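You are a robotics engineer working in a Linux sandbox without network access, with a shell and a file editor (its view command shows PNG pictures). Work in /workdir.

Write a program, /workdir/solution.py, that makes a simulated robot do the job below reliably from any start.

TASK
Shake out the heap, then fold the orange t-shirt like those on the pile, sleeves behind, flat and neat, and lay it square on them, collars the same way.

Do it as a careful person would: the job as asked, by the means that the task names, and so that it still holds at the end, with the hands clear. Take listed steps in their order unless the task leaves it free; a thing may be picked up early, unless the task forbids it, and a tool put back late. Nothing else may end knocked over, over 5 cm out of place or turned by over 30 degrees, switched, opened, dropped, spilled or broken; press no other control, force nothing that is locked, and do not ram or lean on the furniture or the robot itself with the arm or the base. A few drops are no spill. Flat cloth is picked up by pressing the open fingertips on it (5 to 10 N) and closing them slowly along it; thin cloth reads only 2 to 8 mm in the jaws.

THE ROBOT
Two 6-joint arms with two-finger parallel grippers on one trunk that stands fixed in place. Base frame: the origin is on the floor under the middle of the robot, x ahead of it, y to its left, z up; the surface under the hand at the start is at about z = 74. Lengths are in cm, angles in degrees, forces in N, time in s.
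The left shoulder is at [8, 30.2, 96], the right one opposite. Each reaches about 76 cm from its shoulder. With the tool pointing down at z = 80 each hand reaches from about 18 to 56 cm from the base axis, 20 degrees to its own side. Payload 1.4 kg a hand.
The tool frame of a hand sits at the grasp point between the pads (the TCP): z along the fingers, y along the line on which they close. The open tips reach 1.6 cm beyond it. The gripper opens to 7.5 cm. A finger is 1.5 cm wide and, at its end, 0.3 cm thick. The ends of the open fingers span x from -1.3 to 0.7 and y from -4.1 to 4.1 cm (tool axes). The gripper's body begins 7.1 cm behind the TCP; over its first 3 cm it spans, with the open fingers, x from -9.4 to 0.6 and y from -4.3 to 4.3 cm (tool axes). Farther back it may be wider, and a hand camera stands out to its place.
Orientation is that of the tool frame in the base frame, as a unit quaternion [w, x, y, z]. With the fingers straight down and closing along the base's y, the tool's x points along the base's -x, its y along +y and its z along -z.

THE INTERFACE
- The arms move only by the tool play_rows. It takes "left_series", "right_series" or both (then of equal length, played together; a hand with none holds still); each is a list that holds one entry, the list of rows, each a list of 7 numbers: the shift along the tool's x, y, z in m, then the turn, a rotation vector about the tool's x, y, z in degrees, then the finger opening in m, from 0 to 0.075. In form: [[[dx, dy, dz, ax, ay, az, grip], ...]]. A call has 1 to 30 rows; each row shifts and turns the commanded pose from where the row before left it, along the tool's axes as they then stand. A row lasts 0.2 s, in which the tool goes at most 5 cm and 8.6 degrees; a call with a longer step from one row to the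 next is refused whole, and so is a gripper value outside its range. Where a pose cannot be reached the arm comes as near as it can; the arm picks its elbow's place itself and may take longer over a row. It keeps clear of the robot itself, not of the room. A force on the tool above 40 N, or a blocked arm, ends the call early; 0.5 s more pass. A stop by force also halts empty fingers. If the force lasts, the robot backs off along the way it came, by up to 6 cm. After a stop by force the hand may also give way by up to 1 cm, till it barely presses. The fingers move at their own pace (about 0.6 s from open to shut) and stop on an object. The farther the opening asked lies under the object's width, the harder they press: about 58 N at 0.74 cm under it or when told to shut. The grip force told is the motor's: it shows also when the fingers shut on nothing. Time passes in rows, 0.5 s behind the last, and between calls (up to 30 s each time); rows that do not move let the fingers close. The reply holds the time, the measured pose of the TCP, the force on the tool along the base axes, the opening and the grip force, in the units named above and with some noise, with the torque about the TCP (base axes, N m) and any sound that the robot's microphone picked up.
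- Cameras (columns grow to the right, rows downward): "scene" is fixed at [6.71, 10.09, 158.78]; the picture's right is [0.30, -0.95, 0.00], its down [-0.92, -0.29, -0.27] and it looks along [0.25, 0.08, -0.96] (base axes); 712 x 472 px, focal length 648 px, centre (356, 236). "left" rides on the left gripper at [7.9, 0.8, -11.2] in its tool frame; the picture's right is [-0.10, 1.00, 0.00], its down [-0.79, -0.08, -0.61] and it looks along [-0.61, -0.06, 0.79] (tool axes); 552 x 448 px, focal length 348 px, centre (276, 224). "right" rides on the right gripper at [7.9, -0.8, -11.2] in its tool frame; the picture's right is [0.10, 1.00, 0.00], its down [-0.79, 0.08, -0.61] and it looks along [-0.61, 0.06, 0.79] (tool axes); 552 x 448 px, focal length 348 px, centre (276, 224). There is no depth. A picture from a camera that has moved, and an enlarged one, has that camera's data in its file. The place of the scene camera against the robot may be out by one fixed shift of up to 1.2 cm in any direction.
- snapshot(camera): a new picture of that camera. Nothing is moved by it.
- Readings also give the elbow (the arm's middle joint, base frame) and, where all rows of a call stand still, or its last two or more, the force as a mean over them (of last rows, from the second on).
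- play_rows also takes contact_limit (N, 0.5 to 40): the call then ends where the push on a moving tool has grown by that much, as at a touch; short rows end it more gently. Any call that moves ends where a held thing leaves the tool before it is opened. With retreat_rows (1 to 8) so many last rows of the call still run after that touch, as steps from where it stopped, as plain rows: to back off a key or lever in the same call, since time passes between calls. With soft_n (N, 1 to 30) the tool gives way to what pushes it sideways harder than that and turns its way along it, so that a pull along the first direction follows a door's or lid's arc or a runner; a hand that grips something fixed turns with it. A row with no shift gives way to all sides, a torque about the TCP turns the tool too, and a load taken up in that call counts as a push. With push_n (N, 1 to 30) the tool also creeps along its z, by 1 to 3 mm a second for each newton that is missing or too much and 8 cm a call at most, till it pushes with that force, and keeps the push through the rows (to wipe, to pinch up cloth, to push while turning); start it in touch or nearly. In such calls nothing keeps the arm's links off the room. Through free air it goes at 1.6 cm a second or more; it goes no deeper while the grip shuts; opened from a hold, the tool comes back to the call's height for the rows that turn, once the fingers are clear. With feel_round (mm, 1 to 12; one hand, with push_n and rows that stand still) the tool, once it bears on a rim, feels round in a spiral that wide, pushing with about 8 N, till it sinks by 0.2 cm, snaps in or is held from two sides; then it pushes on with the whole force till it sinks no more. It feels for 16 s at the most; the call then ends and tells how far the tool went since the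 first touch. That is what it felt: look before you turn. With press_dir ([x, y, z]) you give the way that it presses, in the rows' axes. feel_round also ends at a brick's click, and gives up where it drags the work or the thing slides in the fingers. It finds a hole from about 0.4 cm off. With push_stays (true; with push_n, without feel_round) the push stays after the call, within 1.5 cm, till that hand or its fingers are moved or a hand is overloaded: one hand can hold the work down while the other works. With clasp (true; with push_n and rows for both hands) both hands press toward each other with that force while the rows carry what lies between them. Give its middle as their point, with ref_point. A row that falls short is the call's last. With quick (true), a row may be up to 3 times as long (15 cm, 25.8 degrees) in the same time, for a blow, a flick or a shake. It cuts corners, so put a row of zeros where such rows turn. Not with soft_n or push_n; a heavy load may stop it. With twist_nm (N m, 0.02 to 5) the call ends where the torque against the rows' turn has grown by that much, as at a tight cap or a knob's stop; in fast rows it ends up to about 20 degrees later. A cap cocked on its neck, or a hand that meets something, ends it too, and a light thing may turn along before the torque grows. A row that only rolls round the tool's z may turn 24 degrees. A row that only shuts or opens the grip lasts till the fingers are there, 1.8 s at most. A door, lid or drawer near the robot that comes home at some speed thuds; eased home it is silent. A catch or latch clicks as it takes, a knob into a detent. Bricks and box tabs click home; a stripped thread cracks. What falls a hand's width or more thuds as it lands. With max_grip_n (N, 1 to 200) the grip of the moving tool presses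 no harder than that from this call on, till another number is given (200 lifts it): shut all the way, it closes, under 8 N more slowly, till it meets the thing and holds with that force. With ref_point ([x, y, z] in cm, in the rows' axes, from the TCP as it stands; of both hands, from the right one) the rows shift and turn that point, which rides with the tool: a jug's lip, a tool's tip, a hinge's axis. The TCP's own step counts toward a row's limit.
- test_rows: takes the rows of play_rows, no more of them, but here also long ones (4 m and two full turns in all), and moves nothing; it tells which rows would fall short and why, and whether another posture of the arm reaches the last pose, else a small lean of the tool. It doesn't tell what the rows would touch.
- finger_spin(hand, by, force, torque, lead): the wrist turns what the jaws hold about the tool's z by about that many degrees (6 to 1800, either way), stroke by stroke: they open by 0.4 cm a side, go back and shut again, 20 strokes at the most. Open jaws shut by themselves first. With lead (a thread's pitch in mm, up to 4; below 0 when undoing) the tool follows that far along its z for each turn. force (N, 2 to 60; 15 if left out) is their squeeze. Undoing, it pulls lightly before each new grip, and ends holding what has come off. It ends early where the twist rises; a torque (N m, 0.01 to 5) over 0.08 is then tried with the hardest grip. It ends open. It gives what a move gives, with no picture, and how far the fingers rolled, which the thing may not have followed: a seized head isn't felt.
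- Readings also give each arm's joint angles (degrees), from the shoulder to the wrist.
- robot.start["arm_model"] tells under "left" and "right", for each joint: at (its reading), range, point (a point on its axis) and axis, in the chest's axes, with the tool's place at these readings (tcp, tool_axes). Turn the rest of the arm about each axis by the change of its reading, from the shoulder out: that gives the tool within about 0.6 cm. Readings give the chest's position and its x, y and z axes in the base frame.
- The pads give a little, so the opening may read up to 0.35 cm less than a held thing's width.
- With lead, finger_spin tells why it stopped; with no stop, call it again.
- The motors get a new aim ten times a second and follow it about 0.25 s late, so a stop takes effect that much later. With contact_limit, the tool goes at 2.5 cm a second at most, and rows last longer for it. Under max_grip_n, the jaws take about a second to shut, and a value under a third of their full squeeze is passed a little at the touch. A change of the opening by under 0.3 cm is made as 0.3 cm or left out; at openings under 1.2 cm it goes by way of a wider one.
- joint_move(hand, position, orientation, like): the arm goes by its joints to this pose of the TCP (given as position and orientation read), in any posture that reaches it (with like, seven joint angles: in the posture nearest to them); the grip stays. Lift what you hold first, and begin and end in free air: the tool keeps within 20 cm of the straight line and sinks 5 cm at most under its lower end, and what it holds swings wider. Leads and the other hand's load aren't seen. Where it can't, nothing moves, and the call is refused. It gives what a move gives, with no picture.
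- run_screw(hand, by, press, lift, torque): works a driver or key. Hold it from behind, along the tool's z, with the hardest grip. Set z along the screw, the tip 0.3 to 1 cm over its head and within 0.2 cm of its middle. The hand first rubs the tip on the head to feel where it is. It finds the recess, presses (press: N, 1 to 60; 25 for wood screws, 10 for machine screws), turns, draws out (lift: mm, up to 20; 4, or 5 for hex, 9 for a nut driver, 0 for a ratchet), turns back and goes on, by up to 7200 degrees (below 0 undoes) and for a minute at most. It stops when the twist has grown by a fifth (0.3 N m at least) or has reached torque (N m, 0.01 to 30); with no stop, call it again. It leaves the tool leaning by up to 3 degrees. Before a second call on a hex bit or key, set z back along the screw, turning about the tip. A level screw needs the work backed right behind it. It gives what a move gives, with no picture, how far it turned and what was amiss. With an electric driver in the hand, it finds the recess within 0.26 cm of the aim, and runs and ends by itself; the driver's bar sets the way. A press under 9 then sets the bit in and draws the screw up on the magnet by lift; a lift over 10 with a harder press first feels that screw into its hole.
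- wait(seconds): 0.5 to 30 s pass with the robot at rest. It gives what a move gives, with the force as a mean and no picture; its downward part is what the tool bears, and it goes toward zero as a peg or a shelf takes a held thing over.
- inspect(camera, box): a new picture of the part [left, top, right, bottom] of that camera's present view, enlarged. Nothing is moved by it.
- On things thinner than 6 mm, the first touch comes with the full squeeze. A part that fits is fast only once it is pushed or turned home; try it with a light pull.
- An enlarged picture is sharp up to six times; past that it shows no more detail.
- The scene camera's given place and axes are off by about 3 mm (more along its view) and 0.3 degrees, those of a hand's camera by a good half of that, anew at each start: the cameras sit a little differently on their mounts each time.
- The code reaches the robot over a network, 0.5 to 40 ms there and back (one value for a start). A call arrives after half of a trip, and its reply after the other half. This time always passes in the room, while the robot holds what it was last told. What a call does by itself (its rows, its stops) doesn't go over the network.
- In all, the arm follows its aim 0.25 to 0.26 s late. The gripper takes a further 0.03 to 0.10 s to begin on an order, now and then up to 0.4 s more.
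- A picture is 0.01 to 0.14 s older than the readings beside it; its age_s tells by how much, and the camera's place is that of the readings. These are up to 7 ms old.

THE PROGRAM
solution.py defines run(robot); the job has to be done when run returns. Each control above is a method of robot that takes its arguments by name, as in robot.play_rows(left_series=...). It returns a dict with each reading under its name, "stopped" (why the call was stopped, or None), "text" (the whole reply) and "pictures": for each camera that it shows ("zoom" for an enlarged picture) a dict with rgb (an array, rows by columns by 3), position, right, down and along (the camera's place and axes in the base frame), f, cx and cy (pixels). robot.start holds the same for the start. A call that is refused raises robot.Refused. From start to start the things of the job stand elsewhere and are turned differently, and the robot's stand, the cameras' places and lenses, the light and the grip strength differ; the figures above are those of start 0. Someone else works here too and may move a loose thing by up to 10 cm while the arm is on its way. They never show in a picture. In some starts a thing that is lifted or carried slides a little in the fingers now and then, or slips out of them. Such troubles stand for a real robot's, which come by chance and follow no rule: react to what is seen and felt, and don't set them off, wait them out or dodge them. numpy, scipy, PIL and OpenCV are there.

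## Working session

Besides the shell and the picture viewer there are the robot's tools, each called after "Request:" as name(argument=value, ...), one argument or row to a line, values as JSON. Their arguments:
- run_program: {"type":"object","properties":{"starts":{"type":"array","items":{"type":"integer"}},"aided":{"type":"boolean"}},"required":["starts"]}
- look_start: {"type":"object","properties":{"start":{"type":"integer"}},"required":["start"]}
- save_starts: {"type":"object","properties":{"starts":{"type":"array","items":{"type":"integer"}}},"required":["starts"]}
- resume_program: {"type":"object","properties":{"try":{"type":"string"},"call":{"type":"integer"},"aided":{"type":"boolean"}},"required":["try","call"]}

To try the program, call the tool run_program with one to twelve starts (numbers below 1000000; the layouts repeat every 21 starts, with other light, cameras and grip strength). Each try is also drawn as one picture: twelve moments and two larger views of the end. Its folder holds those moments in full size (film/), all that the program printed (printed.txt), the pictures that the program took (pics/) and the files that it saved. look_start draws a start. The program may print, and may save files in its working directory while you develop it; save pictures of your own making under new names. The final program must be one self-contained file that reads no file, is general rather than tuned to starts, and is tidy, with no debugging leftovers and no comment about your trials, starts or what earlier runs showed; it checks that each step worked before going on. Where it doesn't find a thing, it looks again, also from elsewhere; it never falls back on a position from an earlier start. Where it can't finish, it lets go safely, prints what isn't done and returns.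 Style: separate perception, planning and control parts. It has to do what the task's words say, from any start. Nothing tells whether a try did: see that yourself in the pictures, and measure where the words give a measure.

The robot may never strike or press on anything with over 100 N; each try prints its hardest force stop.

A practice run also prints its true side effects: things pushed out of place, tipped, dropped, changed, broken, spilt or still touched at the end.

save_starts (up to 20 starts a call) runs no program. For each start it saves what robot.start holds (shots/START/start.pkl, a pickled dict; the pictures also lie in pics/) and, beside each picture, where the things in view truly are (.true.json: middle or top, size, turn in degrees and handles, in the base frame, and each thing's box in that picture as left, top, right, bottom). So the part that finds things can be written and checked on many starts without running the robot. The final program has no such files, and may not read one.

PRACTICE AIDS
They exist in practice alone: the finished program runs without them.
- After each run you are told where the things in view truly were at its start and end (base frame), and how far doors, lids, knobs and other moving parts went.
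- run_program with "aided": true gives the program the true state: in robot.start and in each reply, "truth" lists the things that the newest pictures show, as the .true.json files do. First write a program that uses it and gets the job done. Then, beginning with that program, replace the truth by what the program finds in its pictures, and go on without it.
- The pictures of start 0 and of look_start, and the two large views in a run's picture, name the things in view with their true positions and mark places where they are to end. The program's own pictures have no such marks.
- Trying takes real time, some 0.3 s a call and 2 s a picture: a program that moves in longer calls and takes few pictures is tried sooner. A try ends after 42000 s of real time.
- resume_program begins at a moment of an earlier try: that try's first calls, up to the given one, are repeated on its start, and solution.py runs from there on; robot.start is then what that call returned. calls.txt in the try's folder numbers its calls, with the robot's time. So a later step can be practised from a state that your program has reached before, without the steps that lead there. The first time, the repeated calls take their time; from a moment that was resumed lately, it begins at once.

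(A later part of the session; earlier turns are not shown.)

```bash
cd /workdir && cat > tmp/tab.py <<'E'
import pickle, json, glob, numpy as np
for i in range(40):
    d=pickle.load(open(f'shots/{i}/start.pkl','rb'))
    th={}
    for f in glob.glob(f'shots/{i}/pics/*.true.json'):
        for t in json.load(open(f))['things']:
            th[(t['name'],tuple(t['centre']))]=t
    s=d['pictures']['scene']
    out=f"{i:2d} cam {np.round(s['position'])} f{s['f']:.0f} al {np.round(s['along'],2)} "
    for k,t in th.items():
        if t['name']=='orange t-shirt': out+=f" heap {t['centre']}"
        elif t['name']=='shirt board': out+=f" board {t['centre'][:2]} {t['yaw']}"
        elif t['name'].startswith('folded'): out+=f" F {t['centre']} {t['yaw']} {t['size'] if t['size']!=[28.6,37.2,2.0] else ''}"
        else: out+=f" {t['name']}"
    print(out)
E
python3 tmp/tab.py
```

```text
 0 cam [  7.  10. 159.] f648 al [ 0.25  0.08 -0.96]  heap [32.4, 16.4, 78.6]
 1 cam [  2.  14. 158.] f648 al [ 0.36  0.02 -0.93]  heap [32.4, 16.4, 78.6] F [45.9, -33.7, 77.9] -79.0  F [45.2, -33.2, 76.0] -82.0 
 2 cam [ 14. -15. 173.] f648 al [ 0.23  0.2  -0.95]  heap [32.4, 16.4, 78.6] F [50.0, -36.1, 77.9] -95.0  F [49.5, -35.5, 76.0] -98.0  board [49.9, -35.9] -96.0
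 3 cam [ 24.  14. 180.] f572 al [ 0.08 -0.07 -0.99]  heap [31.4, 23.5, 78.1] F [49.6, -30.2, 77.9] -73.0  F [48.8, -29.8, 76.0] -76.0  board [49.4, -30.0] -75.0
 4 cam [ 12.  13. 160.] f648 al [ 0.16  0.02 -0.99]  heap [32.4, 16.4, 78.6]
 5 cam [  7.  -3. 173.] f648 al [ 0.19  0.04 -0.98]  heap [27.6, 20.5, 78.1] F [46.4, -31.7, 77.9] -77.0  F [45.7, -31.3, 76.0] -79.0  board [46.2, -31.5] -78.0
 6 cam [ 13.   4. 160.] f625 al [ 0.18  0.21 -0.96]  heap [31.4, 18.5, 78.1]
 7 cam [ 20.  24. 160.] f648 al [-0.04 -0.2  -0.98]  heap [27.6, 20.5, 78.1] F [40.9, -32.3, 77.9] -88.0  F [40.3, -31.7, 76.0] -91.0  board [40.8, -32.0] -89.0
 8 cam [ 18.  10. 181.] f558 al [ 0.18  0.01 -0.98]  heap [27.6, 20.5, 78.1] F [42.7, -32.8, 77.9] -85.0  F [42.1, -32.3, 76.0] -88.0  board [42.6, -32.6] -86.0
 9 cam [ 14.  17. 171.] f648 al [ 0.23 -0.17 -0.96]  heap [31.6, 17.6, 78.6] F [49.4, -35.4, 77.9] -109.0  F [49.0, -34.6, 76.0] -111.0  board [49.4, -35.1] -110.0
10 cam [ 28.  -4. 178.] f422 al [-0.01  0.12 -0.99]  heap [37.6, 20.5, 78.1] F [58.8, -26.4, 77.9] -70.0  F [58.1, -26.1, 76.0] -72.0  board [58.6, -26.3] -71.0
11 cam [ 17.  22. 163.] f648 al [ 0.15 -0.08 -0.98]  heap [32.4, 16.3, 78.6] F [43.7, -33.5, 77.9] -98.0  F [43.1, -32.8, 76.0] -101.0 
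12 cam [ 10.   7. 192.] f648 al [ 0.21 -0.24 -0.95]  heap [41.1, -19.1, 78.1] F [20.4, -62.9, 77.9] -152.0 
13 cam [ 14.  15. 161.] f648 al [ 0.16  0.01 -0.99]  heap [31.6, 22.6, 78.6] F [43.3, -32.0, 77.9] -79.0  F [42.6, -31.5, 76.0] -82.0  board [43.1, -31.8] -81.0
14 cam [  9.  -1. 209.] f648 al [ 0.11  0.02 -0.99]  heap [27.6, 20.5, 78.1] F [42.6, -34.0, 77.9] -81.0  F [41.9, -33.6, 76.0] -83.0  board [42.4, -33.8] -82.0
15 cam [  7.  18. 159.] f648 al [ 0.28 -0.07 -0.96]  heap [32.4, 16.4, 78.6] F [49.1, -33.3, 77.9] -99.0  F [48.6, -32.6, 76.0] -101.0 
16 cam [ -1.   9. 169.] f648 al [ 0.34 -0.06 -0.94]  heap [32.6, 15.5, 78.1] F [50.0, -31.1, 77.9] -70.0  F [49.2, -30.8, 76.0] -73.0  board [49.7, -30.9] -71.0
17 cam [ -0.  20. 158.] f648 al [ 0.34 -0.06 -0.94]  heap [27.6, 20.5, 78.1]
18 cam [ 11.  -1. 161.] f553 al [ 0.19  0.27 -0.94]  heap [27.6, 15.5, 78.1]
19 cam [  6.  13. 159.] f648 al [ 0.31  0.04 -0.95]  heap [31.4, 23.5, 78.1] F [46.1, -31.6, 77.9] -66.0  F [45.4, -31.3, 76.0] -68.0  board [45.9, -31.4] -67.0
20 cam [  4.  10. 159.] f648 al [ 0.28  0.1  -0.95]  heap [32.4, 16.4, 78.6]
21 cam [  8.   7. 159.] f648 al [ 0.25  0.09 -0.97]  heap [32.4, 16.3, 78.6]
22 cam [ 20. -11. 155.] f648 al [ 0.01  0.45 -0.89]  heap [32.4, 16.4, 78.6] F [45.9, -33.7, 77.9] -79.0  F [45.2, -33.2, 76.0] -82.0 
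23 cam [  6.  20. 159.] f648 al [ 0.31 -0.08 -0.95]  heap [32.4, 16.3, 78.6]
24 cam [ -1.   7. 208.] f648 al [ 0.23 -0.01 -0.97]  heap [31.4, 23.5, 78.1] F [49.6, -30.2, 77.9] -73.0  F [48.8, -29.8, 76.0] -76.0  board [49.4, -30.0] -75.0
25 cam [  7.  17. 160.] f648 al [ 0.26  0.01 -0.97]  heap [32.4, 16.4, 78.6]
26 cam [ -0.   8. 173.] f648 al [ 0.29 -0.01 -0.96]  heap [27.6, 20.5, 78.1] F [46.4, -31.7, 77.9] -77.0  F [45.7, -31.3, 76.0] -79.0  board [46.2, -31.5] -78.0
27 cam [ 14.  -3. 156.] f648 al [ 0.15  0.35 -0.93]  heap [31.4, 18.5, 78.1]
28 cam [ 19.  -4. 178.] f648 al [ 0.14  0.1  -0.99]  heap [27.6, 20.5, 78.1] F [40.9, -32.3, 77.9] -88.0  F [40.3, -31.7, 76.0] -91.0  board [40.8, -32.0] -89.0
29 cam [ 19.   3. 159.] f648 al [-0.02  0.23 -0.97]  heap [27.6, 20.5, 78.1] F [42.7, -32.8, 77.9] -85.0  F [42.1, -32.3, 76.0] -88.0  board [42.6, -32.6] -86.0
30 cam [ 18. -10. 176.] f648 al [ 0.17  0.17 -0.97]  heap [31.6, 17.6, 78.6] F [49.4, -35.4, 77.9] -109.0  F [49.0, -34.6, 76.0] -111.0  board [49.4, -35.1] -110.0
31 cam [ 11.  12. 174.] f648 al [ 0.23 -0.05 -0.97]  heap [37.6, 20.5, 78.1] F [58.8, -26.4, 77.9] -70.0  F [58.1, -26.1, 76.0] -72.0  board [58.6, -26.3] -71.0
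32 cam [  7.   5. 159.] f648 al [ 0.25  0.16 -0.96]  heap [32.4, 16.3, 78.6] F [43.7, -33.5, 77.9] -98.0  F [43.1, -32.8, 76.0] -101.0 
33 cam [ 10.  -9. 157.] f648 al [ 0.32 -0.17 -0.93]  heap [41.1, -19.1, 78.1] F [20.4, -62.9, 77.9] -152.0  F [20.6, -62.1, 76.0] -154.0  board [20.5, -62.7] -153.0
34 cam [ 23.  -5. 178.] f648 al [ 0.12  0.13 -0.98]  heap [31.6, 22.6, 78.6] F [43.3, -31.9, 77.9] -79.0  F [42.6, -31.5, 76.0] -82.0  board [43.2, -31.7] -81.0
35 cam [ 13.  -5. 176.] f648 al [ 0.18  0.09 -0.98]  heap [27.6, 20.5, 78.1] F [42.6, -34.0, 77.9] -81.0  F [41.9, -33.6, 76.0] -83.0  board [42.4, -33.8] -82.0
36 cam [  9.   6. 178.] f648 al [ 0.18  0.03 -0.98]  heap [32.4, 16.4, 78.6] F [49.1, -33.3, 77.9] -99.0  F [48.6, -32.6, 76.0] -101.0  board [49.0, -33.0] -100.0
37 cam [ 11.  15. 160.] f648 al [ 0.21  0.   -0.98]  heap [32.6, 15.5, 78.1]
38 cam [ 10. -17. 190.] f648 al [ 0.12  0.39 -0.91]  heap [27.6, 20.5, 78.1]
39 cam [ 17.  12. 179.] f544 al [ 0.06 -0.03 -1.  ]  heap [27.6, 15.5, 78.1] F [39.6, -36.6, 77.9] -77.0  F [38.9, -36.1, 76.0] -80.0  board [39.4, -36.4] -78.0
```

```bash
cd /workdir && cat > tmp/rect.py <<'E'
import pickle, numpy as np, cv2
def topview(p, z=74.0, x0=-10,x1=100,y0=-85,y1=75,s=4):
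    xs=x1-(np.arange(int((x1-x0)*s))+.5)/s; ys=y1-(np.arange(int((y1-y0)*s))+.5)/s
    X,Y=np.meshgrid(xs,ys,indexing='ij')
    P=np.stack([X,Y,np.full_like(X,z)],-1)-np.array(p['position'])
    d=P@np.array(p['along']); d=np.where(d>1,d,np.nan)
    u=p['cx']+p['f']*(P@np.array(p['right']))/d; v=p['cy']+p['f']*(P@np.array(p['down']))/d
    u=np.nan_to_num(u,nan=-10); v=np.nan_to_num(v,nan=-10)
    im=cv2.remap(np.ascontiguousarray(p['rgb']),(u-.5).astype('f4'),(v-.5).astype('f4'),cv2.INTER_LINEAR)
    return im
def grid(im,x0=-10,x1=100,y0=-85,y1=75,s=4,step=10):
    im=im.copy()
    for x in range(int(np.ceil(x0/step)*step),int(x1)+1,step):
        r=int((x1-x)*s); cv2.line(im,(0,r),(12,r),(0,255,255),1); cv2.putText(im,str(x),(14,r+4),0,.35,(0,255,255),1)
        for y in range(int(np.ceil(y0/step)*step),int(y1)+1,step):
            c=int((y1-y)*s); cv2.circle(im,(c,r),1,(0,255,255),-1)
    for y in range(int(np.ceil(y0/step)*step),int(y1)+1,step):
        c=int((y1-y)*s); cv2.putText(im,str(y),(c-8,im.shape[0]-4),0,.35,(0,255,255),1)
    return im
if __name__=='__main__':
    for name,rng in (('a',[3,8,10,12,14,24,31,38,39]),):
        ims=[]
        for i in rng:
            d=pickle.load(open(f'shots/{i}/start.pkl','rb'))
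            im=grid(topview(d['pictures']['scene'])); cv2.putText(im,str(i),(60,30),0,1,(255,255,255),2); ims.append(im)
        M=np.vstack([np.hstack(ims[k:k+3]) for k in range(0,9,3)])
        cv2.imwrite(f'tmp/r_{name}.png',M[...,::-1])
E
python3 tmp/rect.py
```

```text
(no output)
```

View /workdir/tmp/r_a.png

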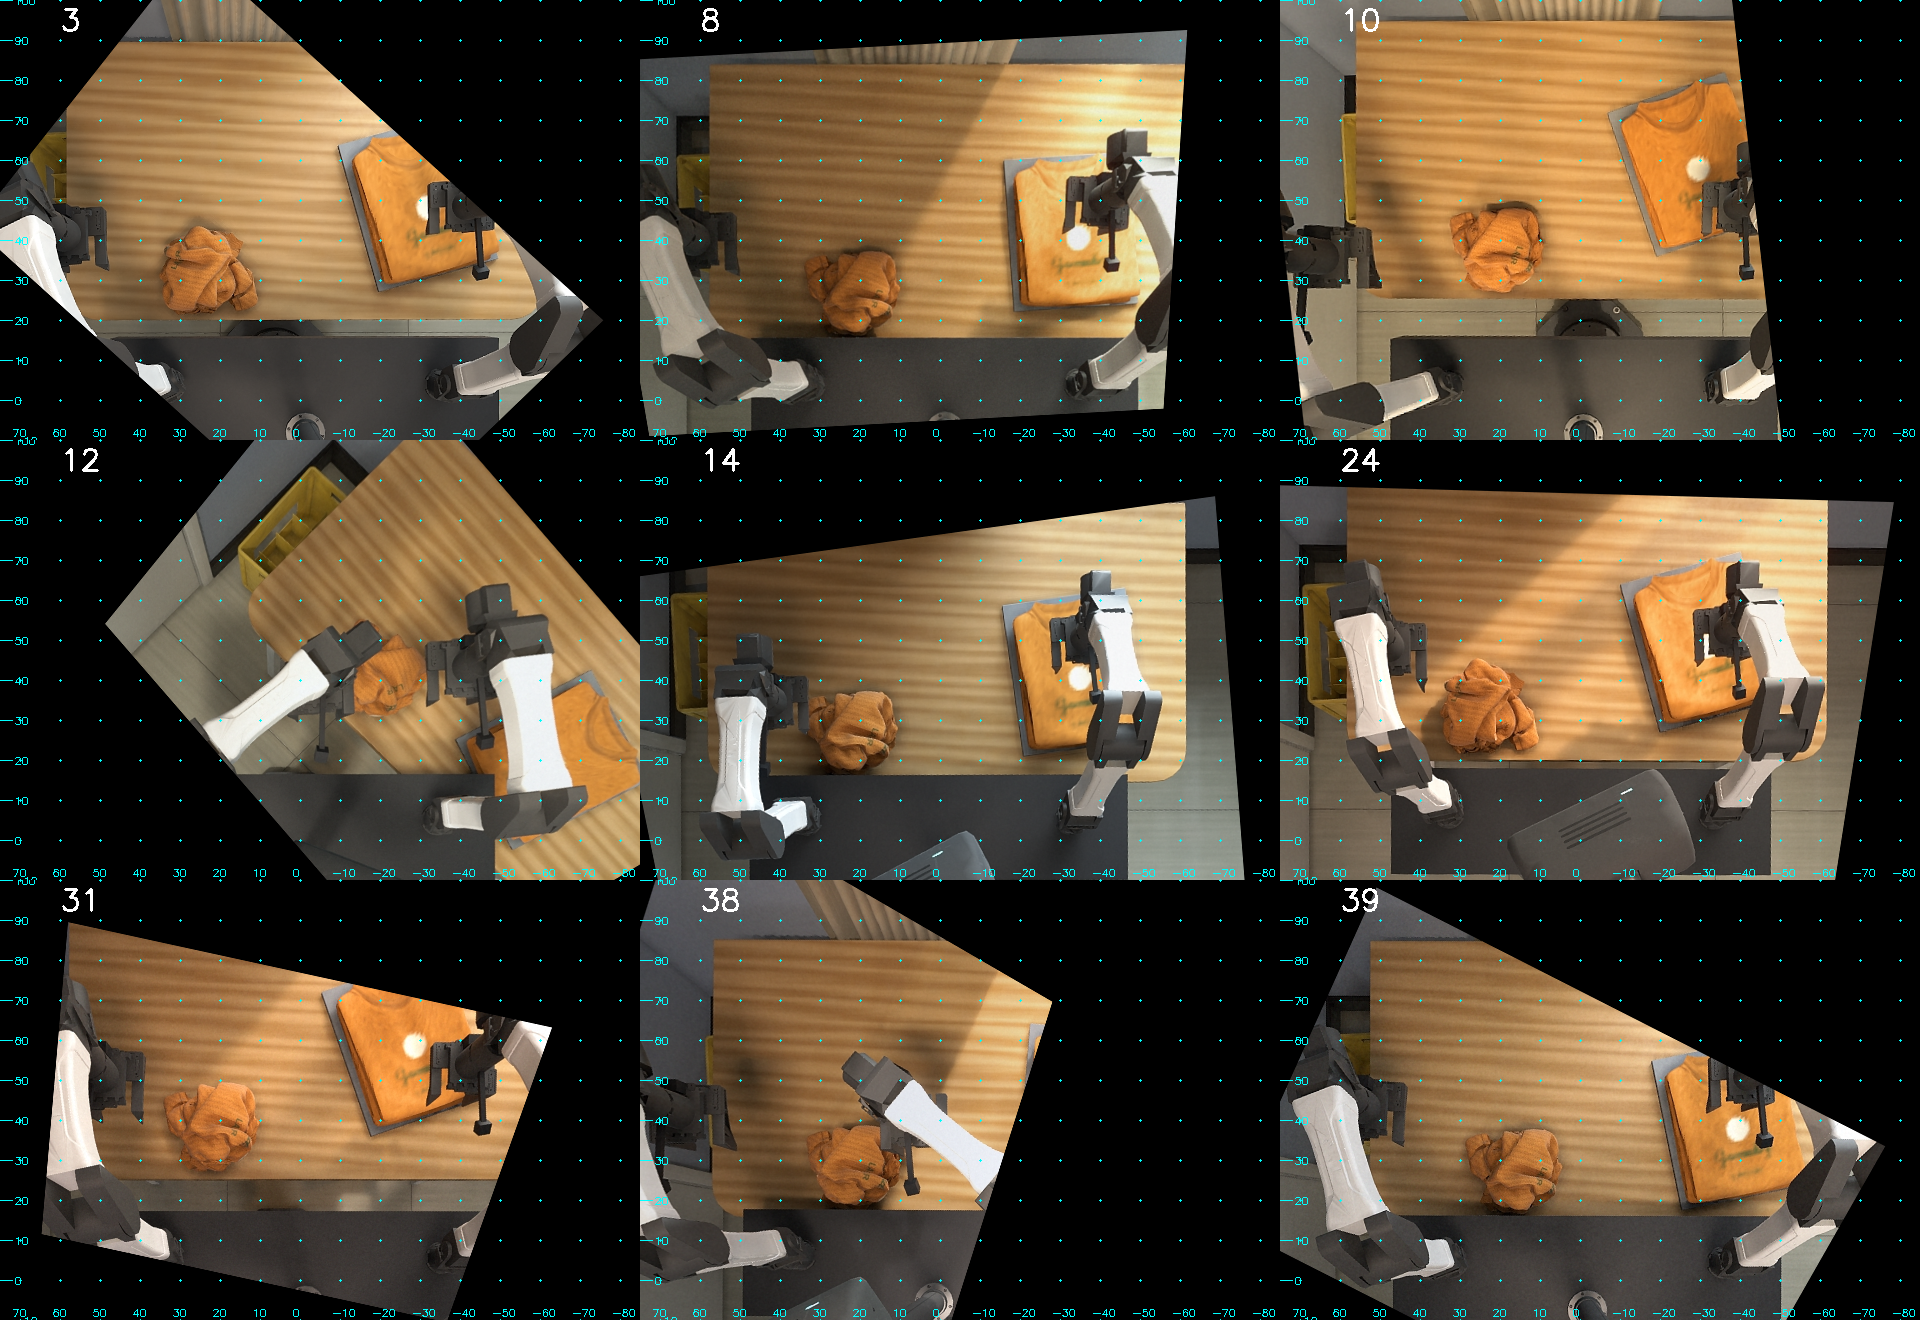

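```bash
cd /workdir && python3 -V; pip list 2>/dev/null | head -50; which gcc g++ cc clang; cat > solution.py <<'E'
import time, os, numpy as np
from scipy.spatial.transform import Rotation as R

def run(robot):
    print(os.getcwd(), os.cpu_count())
    print([k for k in dir(robot) if not k.startswith('_')])
    print(robot.start.keys())
    print(robot.start.get('truth'))
    t=time.time()
    def show(tag,r):
        nonlocal t
        print(tag, round(time.time()-t,2), r['clock'], r['left_position'], r['left_orientation'], r['right_position'], r['left_wrist_force'], list(r.get('pictures',{}).keys()), r['stopped'])
        t=time.time()
    r=robot.play_rows(left_series=[[[0,0,-0.02,0,0,0,0.075]]*5]); show('up',r); print(r['text'])
    for k in range(4):
        r=robot.play_rows(left_series=[[[0,0,0,0,0,0,0.075]]]); show('still',r)
    r=robot.play_rows(left_series=[[[0,0,0,0,0,0,0.075]]*30]); show('still30',r)
    r=robot.play_rows(left_series=[[[0,0,0.02,0,0,0,0.075]]*5]); show('down',r)
    r=robot.snapshot(camera='scene'); print(r.keys(), r['text'], time.time()-t); t=time.time()
    r=robot.inspect(camera='scene', box=[250,120,470,300]); print(r['text'], time.time()-t, {k:(v.shape if k=='rgb' else v) for k,v in r['pictures']['zoom'].items()}); t=time.time()
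    r=robot.test_rows(left_series=[[[0,0,-0.6,0,0,0,0.075]]]); print(r['text'], time.time()-t); t=time.time()
    r=robot.wait(seconds=2); show('wait',r)
E
```

```text
Python 3.13.15
which: no gcc in (/usr/local/sbin:/usr/local/bin:/usr/sbin:/usr/bin:/sbin:/bin)
which: no g++ in (/usr/local/sbin:/usr/local/bin:/usr/sbin:/usr/bin:/sbin:/bin)
which: no cc in (/usr/local/sbin:/usr/local/bin:/usr/sbin:/usr/bin:/sbin:/bin)
which: no clang in (/usr/local/sbin:/usr/local/bin:/usr/sbin:/usr/bin:/sbin:/bin)
```

Request:
run_program(
  starts=[0],
  aided=true,
)

```text
start 0: the program ran to its end; ended at 15 s after 11 calls; force stops 0; side effects: none; picture: runs/004_start0/film.png
truly, at the start (base frame, cm): orange t-shirt middle [32.4, 16.4, 78.6], its own corners (two of the hem, then the upper outer ends) [[42.2, 12.1, 74.2], [39.0, 14.0, 74.1], [42.0, 20.3, 77.0], [41.9, 18.9, 74.4]], the middle of its top edge [26.6, 18.5, 81.9], 12% lying open
truly, at the end (base frame, cm): orange t-shirt middle [32.4, 16.4, 78.6], its own corners (two of the hem, then the upper outer ends) [[42.2, 12.1, 74.2], [39.0, 14.0, 74.1], [42.0, 20.3, 77.0], [41.9, 18.9, 74.4]], the middle of its top edge [26.6, 18.5, 81.9], 12% lying open
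, [42.0, 20.3, 77.0], [41.9, 18.9, 74.4]], 'lies_open': 0.12, 'neck': [26.6, 18.5, 81.9]}]
up 0.6 1.0 [23.61, 31.83, 102.88] [0.012, 0.009, 1.0, 0.006] [27.07, -0.32, 99.39] [-2.0, 1.3, -3.3] [] None
clock: 1.0
left_position: [23.61, 31.83, 102.88]
left_orientation: [0.012, 0.009, 1.0, 0.006]
left_wrist_force: [-2.0, 1.3, -3.3]
left_ft_torque: [0.03, -0.08, -0.06]
left_finger_gap: 7.5
left_gripper_force: 0.0
left_joint angles: [-4.2, -11.4, 0.0, 103.5, 86.5, 90.6, -5.2]
left_elbow: [2.79, 29.81, 121.9]
left hand out of reach, approached as far as the arm can: row 2 (row 2: joint 4 at its end (1 is at the shoulder); short by 0.4 cm and 0.0 degrees)
right_position: [27.07, -0.32, 99.39]
right_orientation: [0.0, -0.01, 1.0, -0.002]
right_wrist_force: [-0.4, -0.1, 0.3]
right_ft_torque: [-0.02, 0.01, 0.0]
right_finger_gap: 7.5
right_gripper_force: 0.0
right_joint angles: [49.5, 27.9, 0.0, 66.5, 85.7, 90.2, 48.4]
right_elbow: [15.3, -19.1, 119.3]
left joints allow a turn about the tool's z of: [30.0, -50.0]
chest position: [0.01, 0.0, 96.0]
chest axes: [[1.0, 0.0, 0.0], [0.0, 1.0, 0.0], [0.0, 0.0, 1.0]]
still 0.43 1.7 [23.37, 31.81, 102.88] [0.005, 0.01, 1.0, 0.005] [27.07, -0.32, 99.39] [-2.8, 0.1, -2.0] [] None
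still 0.44 2.5 [23.37, 31.81, 102.88] [0.006, 0.01, 1.0, 0.005] [27.07, -0.32, 99.39] [-3.6, -0.1, -3.2] [] None
still 0.44 3.2 [23.37, 31.81, 102.89] [0.006, 0.01, 1.0, 0.005] [27.07, -0.32, 99.39] [-2.5, -1.0, -2.5] [] None
still 0.44 4.0 [23.38, 31.81, 102.89] [0.006, 0.01, 1.0, 0.005] [27.07, -0.32, 99.39] [-1.9, 0.2, -3.2] [] None
still30 3.25 10.5 [23.41, 31.81, 102.92] [0.006, 0.01, 1.0, 0.005] [27.07, -0.32, 99.39] [-2.1, 0.6, -3.3] [] None
down 0.98 12.1 [23.18, 31.92, 93.6] [-0.001, 0.007, 1.0, 0.005] [27.07, -0.32, 99.39] [0.3, -1.1, 2.0] [] None
dict_keys(['stopped', 'text', 'taken', 'truth', 'pictures']) taken 0.6265926361083984
2.62 times; it has an f, cx and cy of its own 0.5997400283813477 {'position': array([  6.71,  10.09, 158.78]), 'right': array([ 0.3021, -0.9533,  0.    ]), 'down': array([-0.9188, -0.2912, -0.2665]), 'along': array([ 0.2541,  0.0805, -0.9638]), 'f': 1700.3, 'cx': 345.5, 'cy': 304.2, 'age_s': 0.103, 'rgb': (472, 712, 3)}
left hand would fall short: row 1 (row 1: joint 4 at its end (1 is at the shoulder); short by 49.9 cm and 0.0 degrees; no clear posture reaches the last pose from here) 0.11609172821044922
wait 1.29 14.7 [23.61, 31.98, 93.52] [0.008, 0.007, 1.0, 0.006] [27.08, -0.32, 99.39] [-0.2, -0.3, 1.8] [] None
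```

```bash
cd /workdir; ls -R runs/004_start0 | head -50; head -c 1500 runs/004_start0/printed.txt; cat runs/004_start0/calls.txt; ls /usr/local/lib/python3*/site-packages
```

```text
runs/004_start0:
calls.txt
film
film.png
pics
printed.txt
solution.py

runs/004_start0/film:
00_0s.png
01_0s.png
02_11s.png
03_11s.png
04_11s.png
05_11s.png
06_12s.png
07_12s.png
08_12s.png
09_12s.png
10_15s.png
11_15s.png

runs/004_start0/pics:
000_left.json
000_left.png
000_right.json
000_right.png
000_scene.json
000_scene.png
009_scene.json
009_scene.png
010_zoom.json
010_zoom.png
/workdir/runs/004_start0 2
['Refused', 'start']
dict_keys(['stopped', 'text', 'clock', 'left_position', 'left_orientation', 'left_wrist_force', 'left_ft_torque', 'left_finger_gap', 'left_gripper_force', 'left_joint angles', 'left_elbow', 'right_position', 'right_orientation', 'right_wrist_force', 'right_ft_torque', 'right_finger_gap', 'right_gripper_force', 'right_joint angles', 'right_elbow', 'chest position', 'chest axes', 'truth', 'pictures', 'arm_model'])
[{'name': 'orange t-shirt', 'centre': [32.4, 16.4, 78.6], 'corners': [[41.9, 6.2, 75.5], [40.4, 25.9, 74.5], [27.8, 28.1, 75.0], [23.7, 7.8, 80.8]], 'top_z': 88.1, 'own_corners': [[42.2, 12.1, 74.2], [39.0, 14.0, 74.1], [42.0, 20.3, 77.0], [41.9, 18.9, 74.4]], 'lies_open': 0.12, 'neck': [26.6, 18.5, 81.9]}]
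up 0.6 1.0 [23.61, 31.83, 102.88] [0.012, 0.009, 1.0, 0.006] [27.07, -0.32, 99.39] [-2.0, 1.3, -3.3] [] None
clock: 1.0
left_position: [23.61, 31.83, 102.88]
left_orientation: [0.012, 0.009, 1.0, 0.006]
left_wrist_force: [-2.0, 1.3, -3.3]
left_ft_torque: [0.03, -0.08, -0.06]
left_finger_gap: 7.5
left_gripper_force: 0.0
left_joint angles: [-4.2, -11.4, 0.0, 103.5, 86.5, 90.6, -5.2]
left_elbow: [2.79, 29.81, 121.9]
left hand out of reach, approached as far as the arm can: row 2 (row 2: joint 4 at its end (1 is at the shoulder); short by 0.4 cm and 0.0 degrees)
right_position: [27.07, -0.32, 99.39]
right_orientation: [0.0, -0.01, 1.0, -0.002]
right_wrist_force: [-0.4, -0.1, 0.3]
right_ft_torque: [-0.02, 0.01, 0.0]
right_1 1.0 s play_rows
2 1.7 s play_rows
3 2.5 s play_rows
4 3.2 s play_rows
5 4.0 s play_rows
6 10.5 s play_rows
7 12.1 s play_rows
8 12.1 s snapshot
9 12.2 s inspect
10 12.2 s test_rows
```

View /workdir/runs/004_start0/film.png

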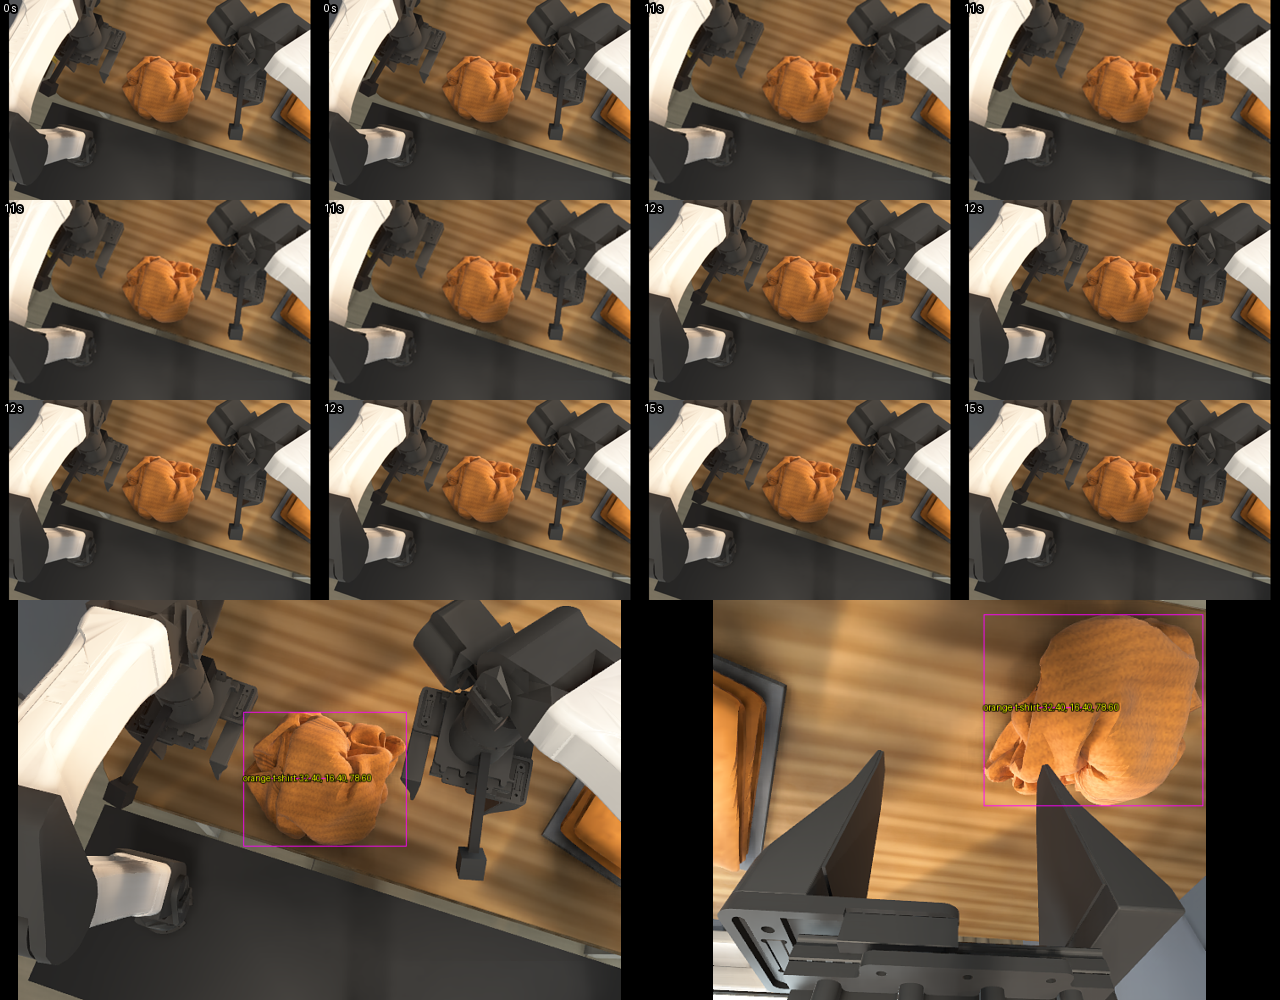

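```bash
cd /workdir && python3 -c "import sys; print(sys.executable, sys.path)"; python3 -c "
import importlib
for m in ['torch','numba','sklearn','skimage','matplotlib','jax','mujoco','cffi','Cython','trimesh','shapely','networkx']:
    try: importlib.import_module(m); print(m,'yes')
    except Exception as e: print(m,'no')
"; lscpu | head -20; cat > tmp/kin0.py <<'E'
import pickle, numpy as np
from scipy.spatial.transform import Rotation as Ro
for i in (0,1,12):
  d=pickle.load(open(f'shots/{i}/start.pkl','rb'))
  for side in ('left','right'):
    m=d['arm_model'][side]
    pts=np.array(m['point']); ax=np.array(m['axis']); at=np.array(m['at'])
    # go to q = (0,0,0,90,0,90,0)
    tgt=np.array([0,0,0,90,0,90,0])
    T=np.eye(4); out=[]
    for j in range(7):
        if j==2: continue
        out.append((T[:3,:3]@pts[j]+T[:3,3], T[:3,:3]@ax[j]))
        Rj=Ro.from_rotvec(ax[j]/np.linalg.norm(ax[j])*np.radians(tgt[j]-at[j])).as_matrix()
        Tj=np.eye(4); Tj[:3,:3]=Rj; Tj[:3,3]=pts[j]-Rj@pts[j]
        T=T@Tj
    print(i,side)
    for p,a in out: print('  ',np.round(p,2),np.round(a,3))
    print('  tcp',np.round(T[:3,:3]@np.array(m['tcp'])+T[:3,3],2)); print(np.round(T[:3,:3]@np.array(m['tool_axes']).T,3).T.tolist())
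E
python3 tmp/kin0.py
```

```text
torch no
numba no
sklearn no
skimage no
matplotlib no
jax no
mujoco yes
cffi no
Cython no
trimesh no
shapely no
networkx no
0 left
   [ 6.   30.   -4.09] [ 0.  0. -1.]
   [ 8. 30.  0.] [0. 1. 0.]
   [ 8.   29.99 26.4 ] [0. 1. 0.]
   [32.5 30.  32.4] [0. 1. 0.]
   [39.9  30.   36.35] [-0.  0.  1.]
   [43.43 30.   32.4 ] [-1.  0. -0.]
  tcp [56.53 30.   28.01]
[[-0.0, -0.0, -1.0], [0.0, 1.0, 0.0], [1.0, -0.0, 0.0]]
0 right
   [  6.   -30.    -4.09] [0. 0. 1.]
   [  8. -30.   0.] [0. 1. 0.]
   [  8.  -30.   26.4] [0. 1. 0.]
   [ 32.5 -30.   32.4] [0. 1. 0.]
   [ 39.9  -30.01  36.36] [ 0. -0. -1.]
   [ 43.43 -30.    32.41] [1. 0. 0.]
  tcp [ 56.54 -30.    28.01]
[[0.0, -0.0, -1.0], [-0.0, 1.0, -0.0], [1.0, 0.0, 0.0]]
1 left
   [ 6.   30.   -4.09] [ 0.  0. -1.]
   [ 8. 30.  0.] [0. 1. 0.]
   [ 8.   29.99 26.4 ] [ 0.  1. -0.]
   [32.5 30.  32.4] [ 0.  1. -0.]
   [39.9  30.   36.35] [ 0. -0.  1.]
   [43.43 30.   32.4 ] [-1. -0.  0.]
  tcp [56.53 30.01 28.  ]
[[-0.0, -0.0, -1.0], [-0.0, 1.0, -0.0], [1.0, 0.0, -0.0]]
1 right
   [  6.   -30.    -4.09] [0. 0. 1.]
   [  8. -30.   0.] [0. 1. 0.]
   [  8.  -30.   26.4] [0. 1. 0.]
   [ 32.51 -30.    32.4 ] [ 0.  1. -0.]
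   [ 39.91 -30.    36.34] [ 0. -0. -1.]
   [ 43.44 -30.    32.39] [ 1. -0.  0.]
  tcp [ 56.54 -30.    27.99]
[[0.0, -0.0, -1.0], [0.0, 1.0, -0.0], [1.0, -0.0, 0.0]]
12 left
   [ 6.   30.   -4.09] [ 0.  0. -1.]
   [ 8. 30.  0.] [0. 1. 0.]
   [ 7.99 30.   26.4 ] [0. 1. 0.]
   [32.51 29.99 32.39] [0. 1. 0.]
   [39.9  30.   36.34] [-0. -0.  1.]
   [43.44 29.99 32.39] [-1.  0. -0.]
  tcp [56.53 29.99 28.  ]
[[0.0, 0.0, -1.0], [0.0, 1.0, 0.0], [1.0, -0.0, 0.0]]
12 right
   [  6.   -30.    -4.09] [0. 0. 1.]
   [  8. -30.   0.] [0. 1. 0.]
   [  8.  -30.   26.4] [0. 1. 0.]
   [ 32.5 -30.   32.4] [ 0.  1. -0.]
   [ 39.91 -30.    36.35] [ 0. -0. -1.]
   [ 43.43 -30.    32.4 ] [1. 0. 0.]
  tcp [ 56.53 -30.    28.  ]
[[0.0, 0.0, -1.0], [-0.0, 1.0, 0.0], [1.0, 0.0, 0.0]]bash: lscpu: command not found
```

```bash
mkdir -p /workdir/dev && cd /workdir && cat > dev/kin.py <<'E'
import numpy as np
from scipy.spatial.transform import Rotation as Ro

SIDE={'left':-1,'right':1}
LIM=np.array([[-148,173],[-88,118],[2,175],[-88,88],[2,178],[-118,118]],float)
R0=np.array([[0,0,1],[0,1,0],[-1,0,0]],float)
L1=26.4; L2=np.hypot(24.5,6.0); A2=np.degrees(np.arctan2(6.0,24.5)); L3=7.4
TCP=np.array([4.4,0,16.63])
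def rx(a): a=np.radians(a); c,s=np.cos(a),np.sin(a); return np.array([[1,0,0],[0,c,-s],[0,s,c]])
def ry(a): a=np.radians(a); c,s=np.cos(a),np.sin(a); return np.array([[c,0,s],[0,1,0],[-s,0,c]])
def rz(a): a=np.radians(a); c,s=np.cos(a),np.sin(a); return np.array([[c,-s,0],[s,c,0],[0,0,1]])
def base(side): return np.array([6.0,-30.0*SIDE[side],96.0])
def chain(side,q):
    s=SIDE[side]; Z=rz(s*q[0]); sh=base(side)+Z@[2,0,0]
    el=sh+Z@ry(q[1])@[0,0,L1]; wr=el+Z@ry(q[1]+q[2]-90)@[24.5,0,6]
    P=Z@ry(q[1]+q[2]-90+q[3]); W=wr+P@[L3,0,0]
    R=P@rz(-s*(q[4]-90))@rx(s*q[5])@R0
    return [sh,el,wr,W,W+R@TCP],R
def fk(side,q):
    c,R=chain(side,q); return c[-1],R
def wrap(a): return (a+180)%360-180
def ik(side,p,R):
    s=SIDE[side]; W=np.asarray(p)-R@TCP-base(side)
    yaw=np.degrees(np.arctan2(W[1],W[0])); M=rz(-yaw)@R@R0.T
    z=M[:,0]; phi=np.degrees(np.arctan2(-z[2],z[0])); side_tilt=np.degrees(np.arcsin(np.clip(z[1],-1,1)))
    N=rz(-side_tilt)@ry(-phi)@M; roll=np.degrees(np.arctan2(N[2,1],N[1,1]))
    r=np.hypot(W[0],W[1])-2-L3*np.cos(np.radians(phi)); h=W[2]+L3*np.sin(np.radians(phi))
    d=np.hypot(r,h)
    if d>=L1+L2 or d<3: return None
    a=np.degrees(np.arccos(np.clip((L1*L1+d*d-L2*L2)/(2*L1*d),-1,1)))
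    b=np.degrees(np.arccos(np.clip((L1*L1+L2*L2-d*d)/(2*L1*L2),-1,1)))
    q2=np.degrees(np.arctan2(r,h))-a; q3=180-b+A2
    return np.array([s*yaw,q2,q3,wrap(phi-(q2+q3-90)),90-s*side_tilt,s*roll])
def margin(q):
    if q is None: return -99
    return min((q-LIM[:,0]).min(),(LIM[:,1]-q).min(),q[2]-A2-8)
def quat2R(q): return Ro.from_quat([q[1],q[2],q[3],q[0]]).as_matrix()
def R2quat(R): q=Ro.from_matrix(R).as_quat(); return [float(q[3]),float(q[0]),float(q[1]),float(q[2])]
def orient(yaw,pitch,roll=0,side_tilt=0):
    "yaw: heading of the fingers, pitch: 90 = down, 0 = level; roll about tool z"
    return rz(yaw)@ry(pitch)@rz(side_tilt)@R0@rz(roll)
def natural(side,p,pitch,roll=0):
    d=np.asarray(p)-base(side); return orient(np.degrees(np.arctan2(d[1],d[0])),pitch,roll)
def joints(r,side): q=r[side+'_joint angles']; return np.array([q[0],q[1],q[3],q[4],q[5],q[6]])
E
cat > tmp/t1.py <<'E'
import sys; sys.path.insert(0,'/workdir/dev')
from kin import *
import pickle
for i in (0,1,12,3):
  d=pickle.load(open(f'shots/{i}/start.pkl','rb'))
  for side in SIDE:
    q=joints(d,side); p,R=fk(side,q)
    print(side,np.round(p-d[side+'_position'],2), np.round(np.degrees(Ro.from_matrix(R.T@quat2R(d[side+'_orientation'])).as_rotvec()),2), np.round(ik(side,p,R)-q,3), np.round(p))
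print('pitch range feasible by radius from joint 1 (cols) and z (rows)')
for z in (76,80,90,100,110,120,130,140,150,160,165):
    out=f'{z:4d} '
    for r in range(15,80,5):
        ok=[pt for pt in range(-90,131,2) if margin(ik('left',[6+r,30,z],orient(0,pt)))>1]
        out+=f'{r}:'+(f'{min(ok)}..{max(ok)}' if ok else '-').ljust(9)
    print(out)
E
python3 tmp/t1.py
```

```text
left [-0.02  0.03  0.  ] [0.05 0.02 0.02] [ 0.  0. -0.  0.  0.  0.] [23. 32. 99.]
right [0.01 0.02 0.02] [ 0.02  0.09 -0.05] [ 0.  0. -0.  0.  0.  0.] [27. -0. 99.]
left [-0.   -0.01  0.03] [0.05 0.06 0.03] [-0.  0. -0.  0.  0. -0.] [ 30.  32. 103.]
right [ 0.   -0.04 -0.  ] [-0.01 -0.03 -0.03] [-0. -0.  0. -0.  0. -0.] [27. -1. 99.]
left [-0.02 -0.02  0.01] [-0.04 -0.09 -0.09] [ 0.  0. -0.  0.  0. -0.] [27. -2. 99.]
right [-0.    0.02 -0.03] [-0.05 -0.06 -0.06] [-0. -0. -0.  0.  0. -0.] [ 29. -27. 103.]
left [-0.01 -0.04  0.01] [-0.   -0.01  0.01] [-0.  0.  0. -0.  0. -0.] [31. 45. 99.]
right [-0.03  0.01  0.  ] [-0.05  0.03 -0.04] [ 0. -0.  0.  0.  0.  0.] [ 40. -30.  89.]
pitch range feasible by radius from joint 1 (cols) and z (rows)
  76 15:68..130  20:58..130  25:46..130  30:32..130  35:28..120  40:22..110  45:18..98   50:12..86   55:6..74    60:-2..62   65:-12..50  70:-24..36  75:0..10    
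  80 15:62..130  20:54..130  25:44..130  30:30..126  35:22..118  40:18..108  45:14..98   50:8..86    55:2..74    60:-4..62   65:-12..50  70:-30..36  75:-12..16  
  90 15:38..130  20:28..128  25:26..120  30:20..114  35:8..106   40:6..98    45:2..90    50:-2..78   55:-6..68   60:-12..56  65:-18..44  70:-30..32  75:-26..16  
 100 15:24..98   20:14..98   25:2..96    30:0..94    35:-10..88  40:-10..84  45:-10..76  50:-14..68  55:-16..56  60:-20..46  65:-26..36  70:-52..24  75:-36..8   
 110 15:16..64   20:-4..70   25:-22..72  30:-24..72  35:-26..70  40:-24..66  45:-24..60  50:-26..52  55:-28..42  60:-32..34  65:-38..24  70:-56..12  75:-38..-6  
 120 15:16..40   20:-48..46  25:-50..50  30:-44..50  35:-40..50  40:-38..46  45:-38..40  50:-38..34  55:-42..26  60:-46..18  65:-54..8   70:-56..-4  75:-        
 130 15:-72..22  20:-66..26  25:-60..30  30:-56..30  35:-54..28  40:-52..24  45:-52..20  50:-52..14  55:-56..8   60:-62..0   65:-66..-12 70:-        75:-        
 140 15:-80..-46 20:-76..6   25:-72..6   30:-68..6   35:-66..4   40:-66..2   45:-66..-2  50:-70..-8  55:-86..-14 60:-70..-24 65:-        70:-        75:-        
 150 15:-90..-46 20:-88..-18 25:-84..-18 30:-82..-18 35:-82..-20 40:-84..-22 45:-90..-26 50:-84..-34 55:-62..-50 60:-        65:-        70:-        75:-        
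 160 15:-90..-46 20:-90..-42 25:-90..-42 30:-90..-44 35:-90..-48 40:-86..-54 45:-        50:-        55:-        60:-        65:-        70:-        75:-        
 165 15:-90..-58 20:-90..-58 25:-90..-58 30:-90..-64 35:-        40:-        45:-        50:-        55:-        60:-        65:-        70:-        75:-        
```

```bash
cd /workdir && cat > dev/mot.py <<'E'
import time, numpy as np, pickle, cv2
from kin import *
from scipy.spatial.transform import Slerp
class Bot:
    def __init__(s,robot):
        s.robot=robot; s.r=robot.start; s.t=time.time(); s.n=0
        s.cmd={a:s.pose(a) for a in SIDE}
        s.grip={a:(0.075 if s.r[a+'_finger_gap']>7 else 0.0 if s.r[a+'_finger_gap']<1.2 else s.r[a+'_finger_gap']/100) for a in SIDE}
    def pose(s,a): return np.array(s.r[a+'_position']),quat2R(s.r[a+'_orientation'])
    def q(s,a): return joints(s.r,a)
    def log(s,tag):
        r=s.r; out=f"[{tag}] real {time.time()-s.t:.1f} clock {r['clock']} stop {r['stopped']}"
        for a in SIDE:
            p,R=s.pose(a); e=p-s.cmd[a][0]; ang=np.degrees(Ro.from_matrix(s.cmd[a][1].T@R).magnitude())
            out+=f"\n    {a[0]} {np.round(p,1)} err {np.round(e,2)} {ang:.1f}deg F {r[a+'_wrist_force']} gap {r[a+'_finger_gap']} gf {r[a+'_gripper_force']}"
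        for l in r['text'].split('\n'):
            k=l.split(':')[0]
            if not (k.startswith(('left_','right_','chest','clock')) or 'joints allow' in l): out+='\n    ! '+l
        for t in r.get('truth') or []:
            if t['name']=='orange t-shirt': out+=f"\n    T own {t['own_corners']} neck {t['neck']} open {t['lies_open']}"
        print(out); s.t=time.time()
    def play(s,paths,tag='',**kw):
        "paths: side -> list of (p,R,grip)"
        n=max(len(v) for v in paths.values())
        paths={a:v+[v[-1]]*(n-len(v)) for a,v in paths.items()}
        for k in range(0,n,30):
            args={}
            for a,v in paths.items():
                p0,R0_=s.cmd[a]; rows=[]
                for p,R,g in v[k:k+30]:
                    rows.append([*(R0_.T@(p-p0)/100),*np.degrees(Ro.from_matrix(R0_.T@R).as_rotvec()),g]); p0,R0_=p,R
                    s.grip[a]=g
                s.cmd[a]=(p0,R0_); args[a+'_series']=[[[float(x) for x in row] for row in rows]]
            s.r=s.robot.play_rows(**args,**kw); s.log(tag)
            if s.r['stopped']:
                for a in paths: s.cmd[a]=s.pose(a)
                break
        return s.r
    def line(s,a,p,R=None,g=None,v=4.5,w=8,frm=None,n=None):
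        p0,R0_=frm[:2] if frm else s.cmd[a]; p=np.array(p,float); R=R0_ if R is None else R; g=s.grip[a] if g is None else g
        rv=Ro.from_matrix(R0_.T@R).as_rotvec()
        n=n or max(1,int(np.ceil(max(np.linalg.norm(p-p0)/v,np.degrees(np.linalg.norm(rv))/w))))
        return [(p0+(p-p0)*k/n,R0_@Ro.from_rotvec(rv*k/n).as_matrix(),g) for k in range(1,n+1)]
    def jline(s,a,p,R,g=None,v=4.5,w=8,frm=None):
        p0,R0_=frm[:2] if frm else s.cmd[a]; g=s.grip[a] if g is None else g
        q0=ik(a,p0,R0_); q1=ik(a,p,R)
        assert margin(q1)>-0.5,(a,p,q1)
        n=1
        while True:
            ps=[fk(a,q0+(q1-q0)*k/n) for k in range(n+1)]
            if all(np.linalg.norm(A[0]-B[0])<=v and np.degrees(Ro.from_matrix(A[1].T@B[1]).magnitude())<=w for A,B in zip(ps,ps[1:])): break
            n+=1
        return [(p,R,g) for p,R in ps[1:]]
    def hold(s,a,g,n=1): return [(*s.cmd[a],g)]*n
    def snap(s,cam,name=None):
        r=s.robot.snapshot(camera=cam); p=r['pictures'][cam]
        for t in r.get('truth') or []:
            if t['name']=='orange t-shirt': print(f"    T own {t['own_corners']} neck {t['neck']} open {t['lies_open']} top {t['top_z']} corners {t['corners']}")
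        return p
def max_pitch(a,p,want=90,roll=0,m=3):
    for pt in range(int(want),-90,-1):
        if margin(ik(a,p,natural(a,p,pt,roll)))>m: return pt
def look_pose(a,eye,target,roll=0):
    "tool pose that puts the hand camera at eye looking at target"
    s=SIDE[a]; cam=np.array([7.9,-0.8*s,-11.2]); al=np.array([-0.61,0.06*s,0.79]); al/=np.linalg.norm(al)
    ri=np.array([0.10*s,1.0,0]); ri-=al*(ri@al); ri/=np.linalg.norm(ri); C=np.stack([ri,np.cross(al,ri),al],1)
    d=np.array(target,float)-eye; d/=np.linalg.norm(d)
    best=None
    for rr in range(-180,180,10):
        x=np.cross([0,0,1.],d) if abs(d[2])<.999 else np.array([0,1.,0]); x/=np.linalg.norm(x)
        Wc=np.stack([x,np.cross(d,x),d],1)@rz(rr); R=Wc@C.T; p=np.array(eye)-R@cam
        m=min(margin(ik(a,p,R)),15)-abs(wrap(rr-roll))*.02
        if best is None or m>best[0]: best=(m,p,R)
    return best
E
cat > solution.py <<'E'
import sys; sys.path.insert(0,'/workdir/dev')
from mot import *
def run(robot):
    b=Bot(robot); L,Rr='left','right'
    p=[38,-40,110]
    b.play({Rr:b.jline(Rr,p,natural(Rr,p,60))},'right away')
    for k in range(3):
        b.play({L:b.line(L,b.cmd[L][0]+[0.1,0,0])},'tiny')
    b.snap('right')
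    p=np.array([31,16,95]); R=natural(L,p,90)
    b.play({L:b.jline(L,p,R)},'above')
    b.play({L:b.line(L,[31,16,83],v=3)},'down')
    b.snap('left')
    b.play({L:b.hold(L,0.0)},'close')
    b.play({L:b.line(L,[31,16,97])},'up')
    b.snap('scene'); b.snap('left')
    p=np.array([42,16,125]); path=b.jline(L,p,natural(L,p,30))
    p=np.array([42,16,152]); path+=b.jline(L,p,natural(L,p,-30),frm=path[-1])
    b.play({L:path},'lift')
    m,p,R=look_pose(Rr,[40,-48,118],[42,16,115]); print(m,p)
    b.play({Rr:b.jline(Rr,p,R)},'look')
    b.snap('scene'); b.snap('right'); b.snap('left')
E
```

```text
(no output)
```

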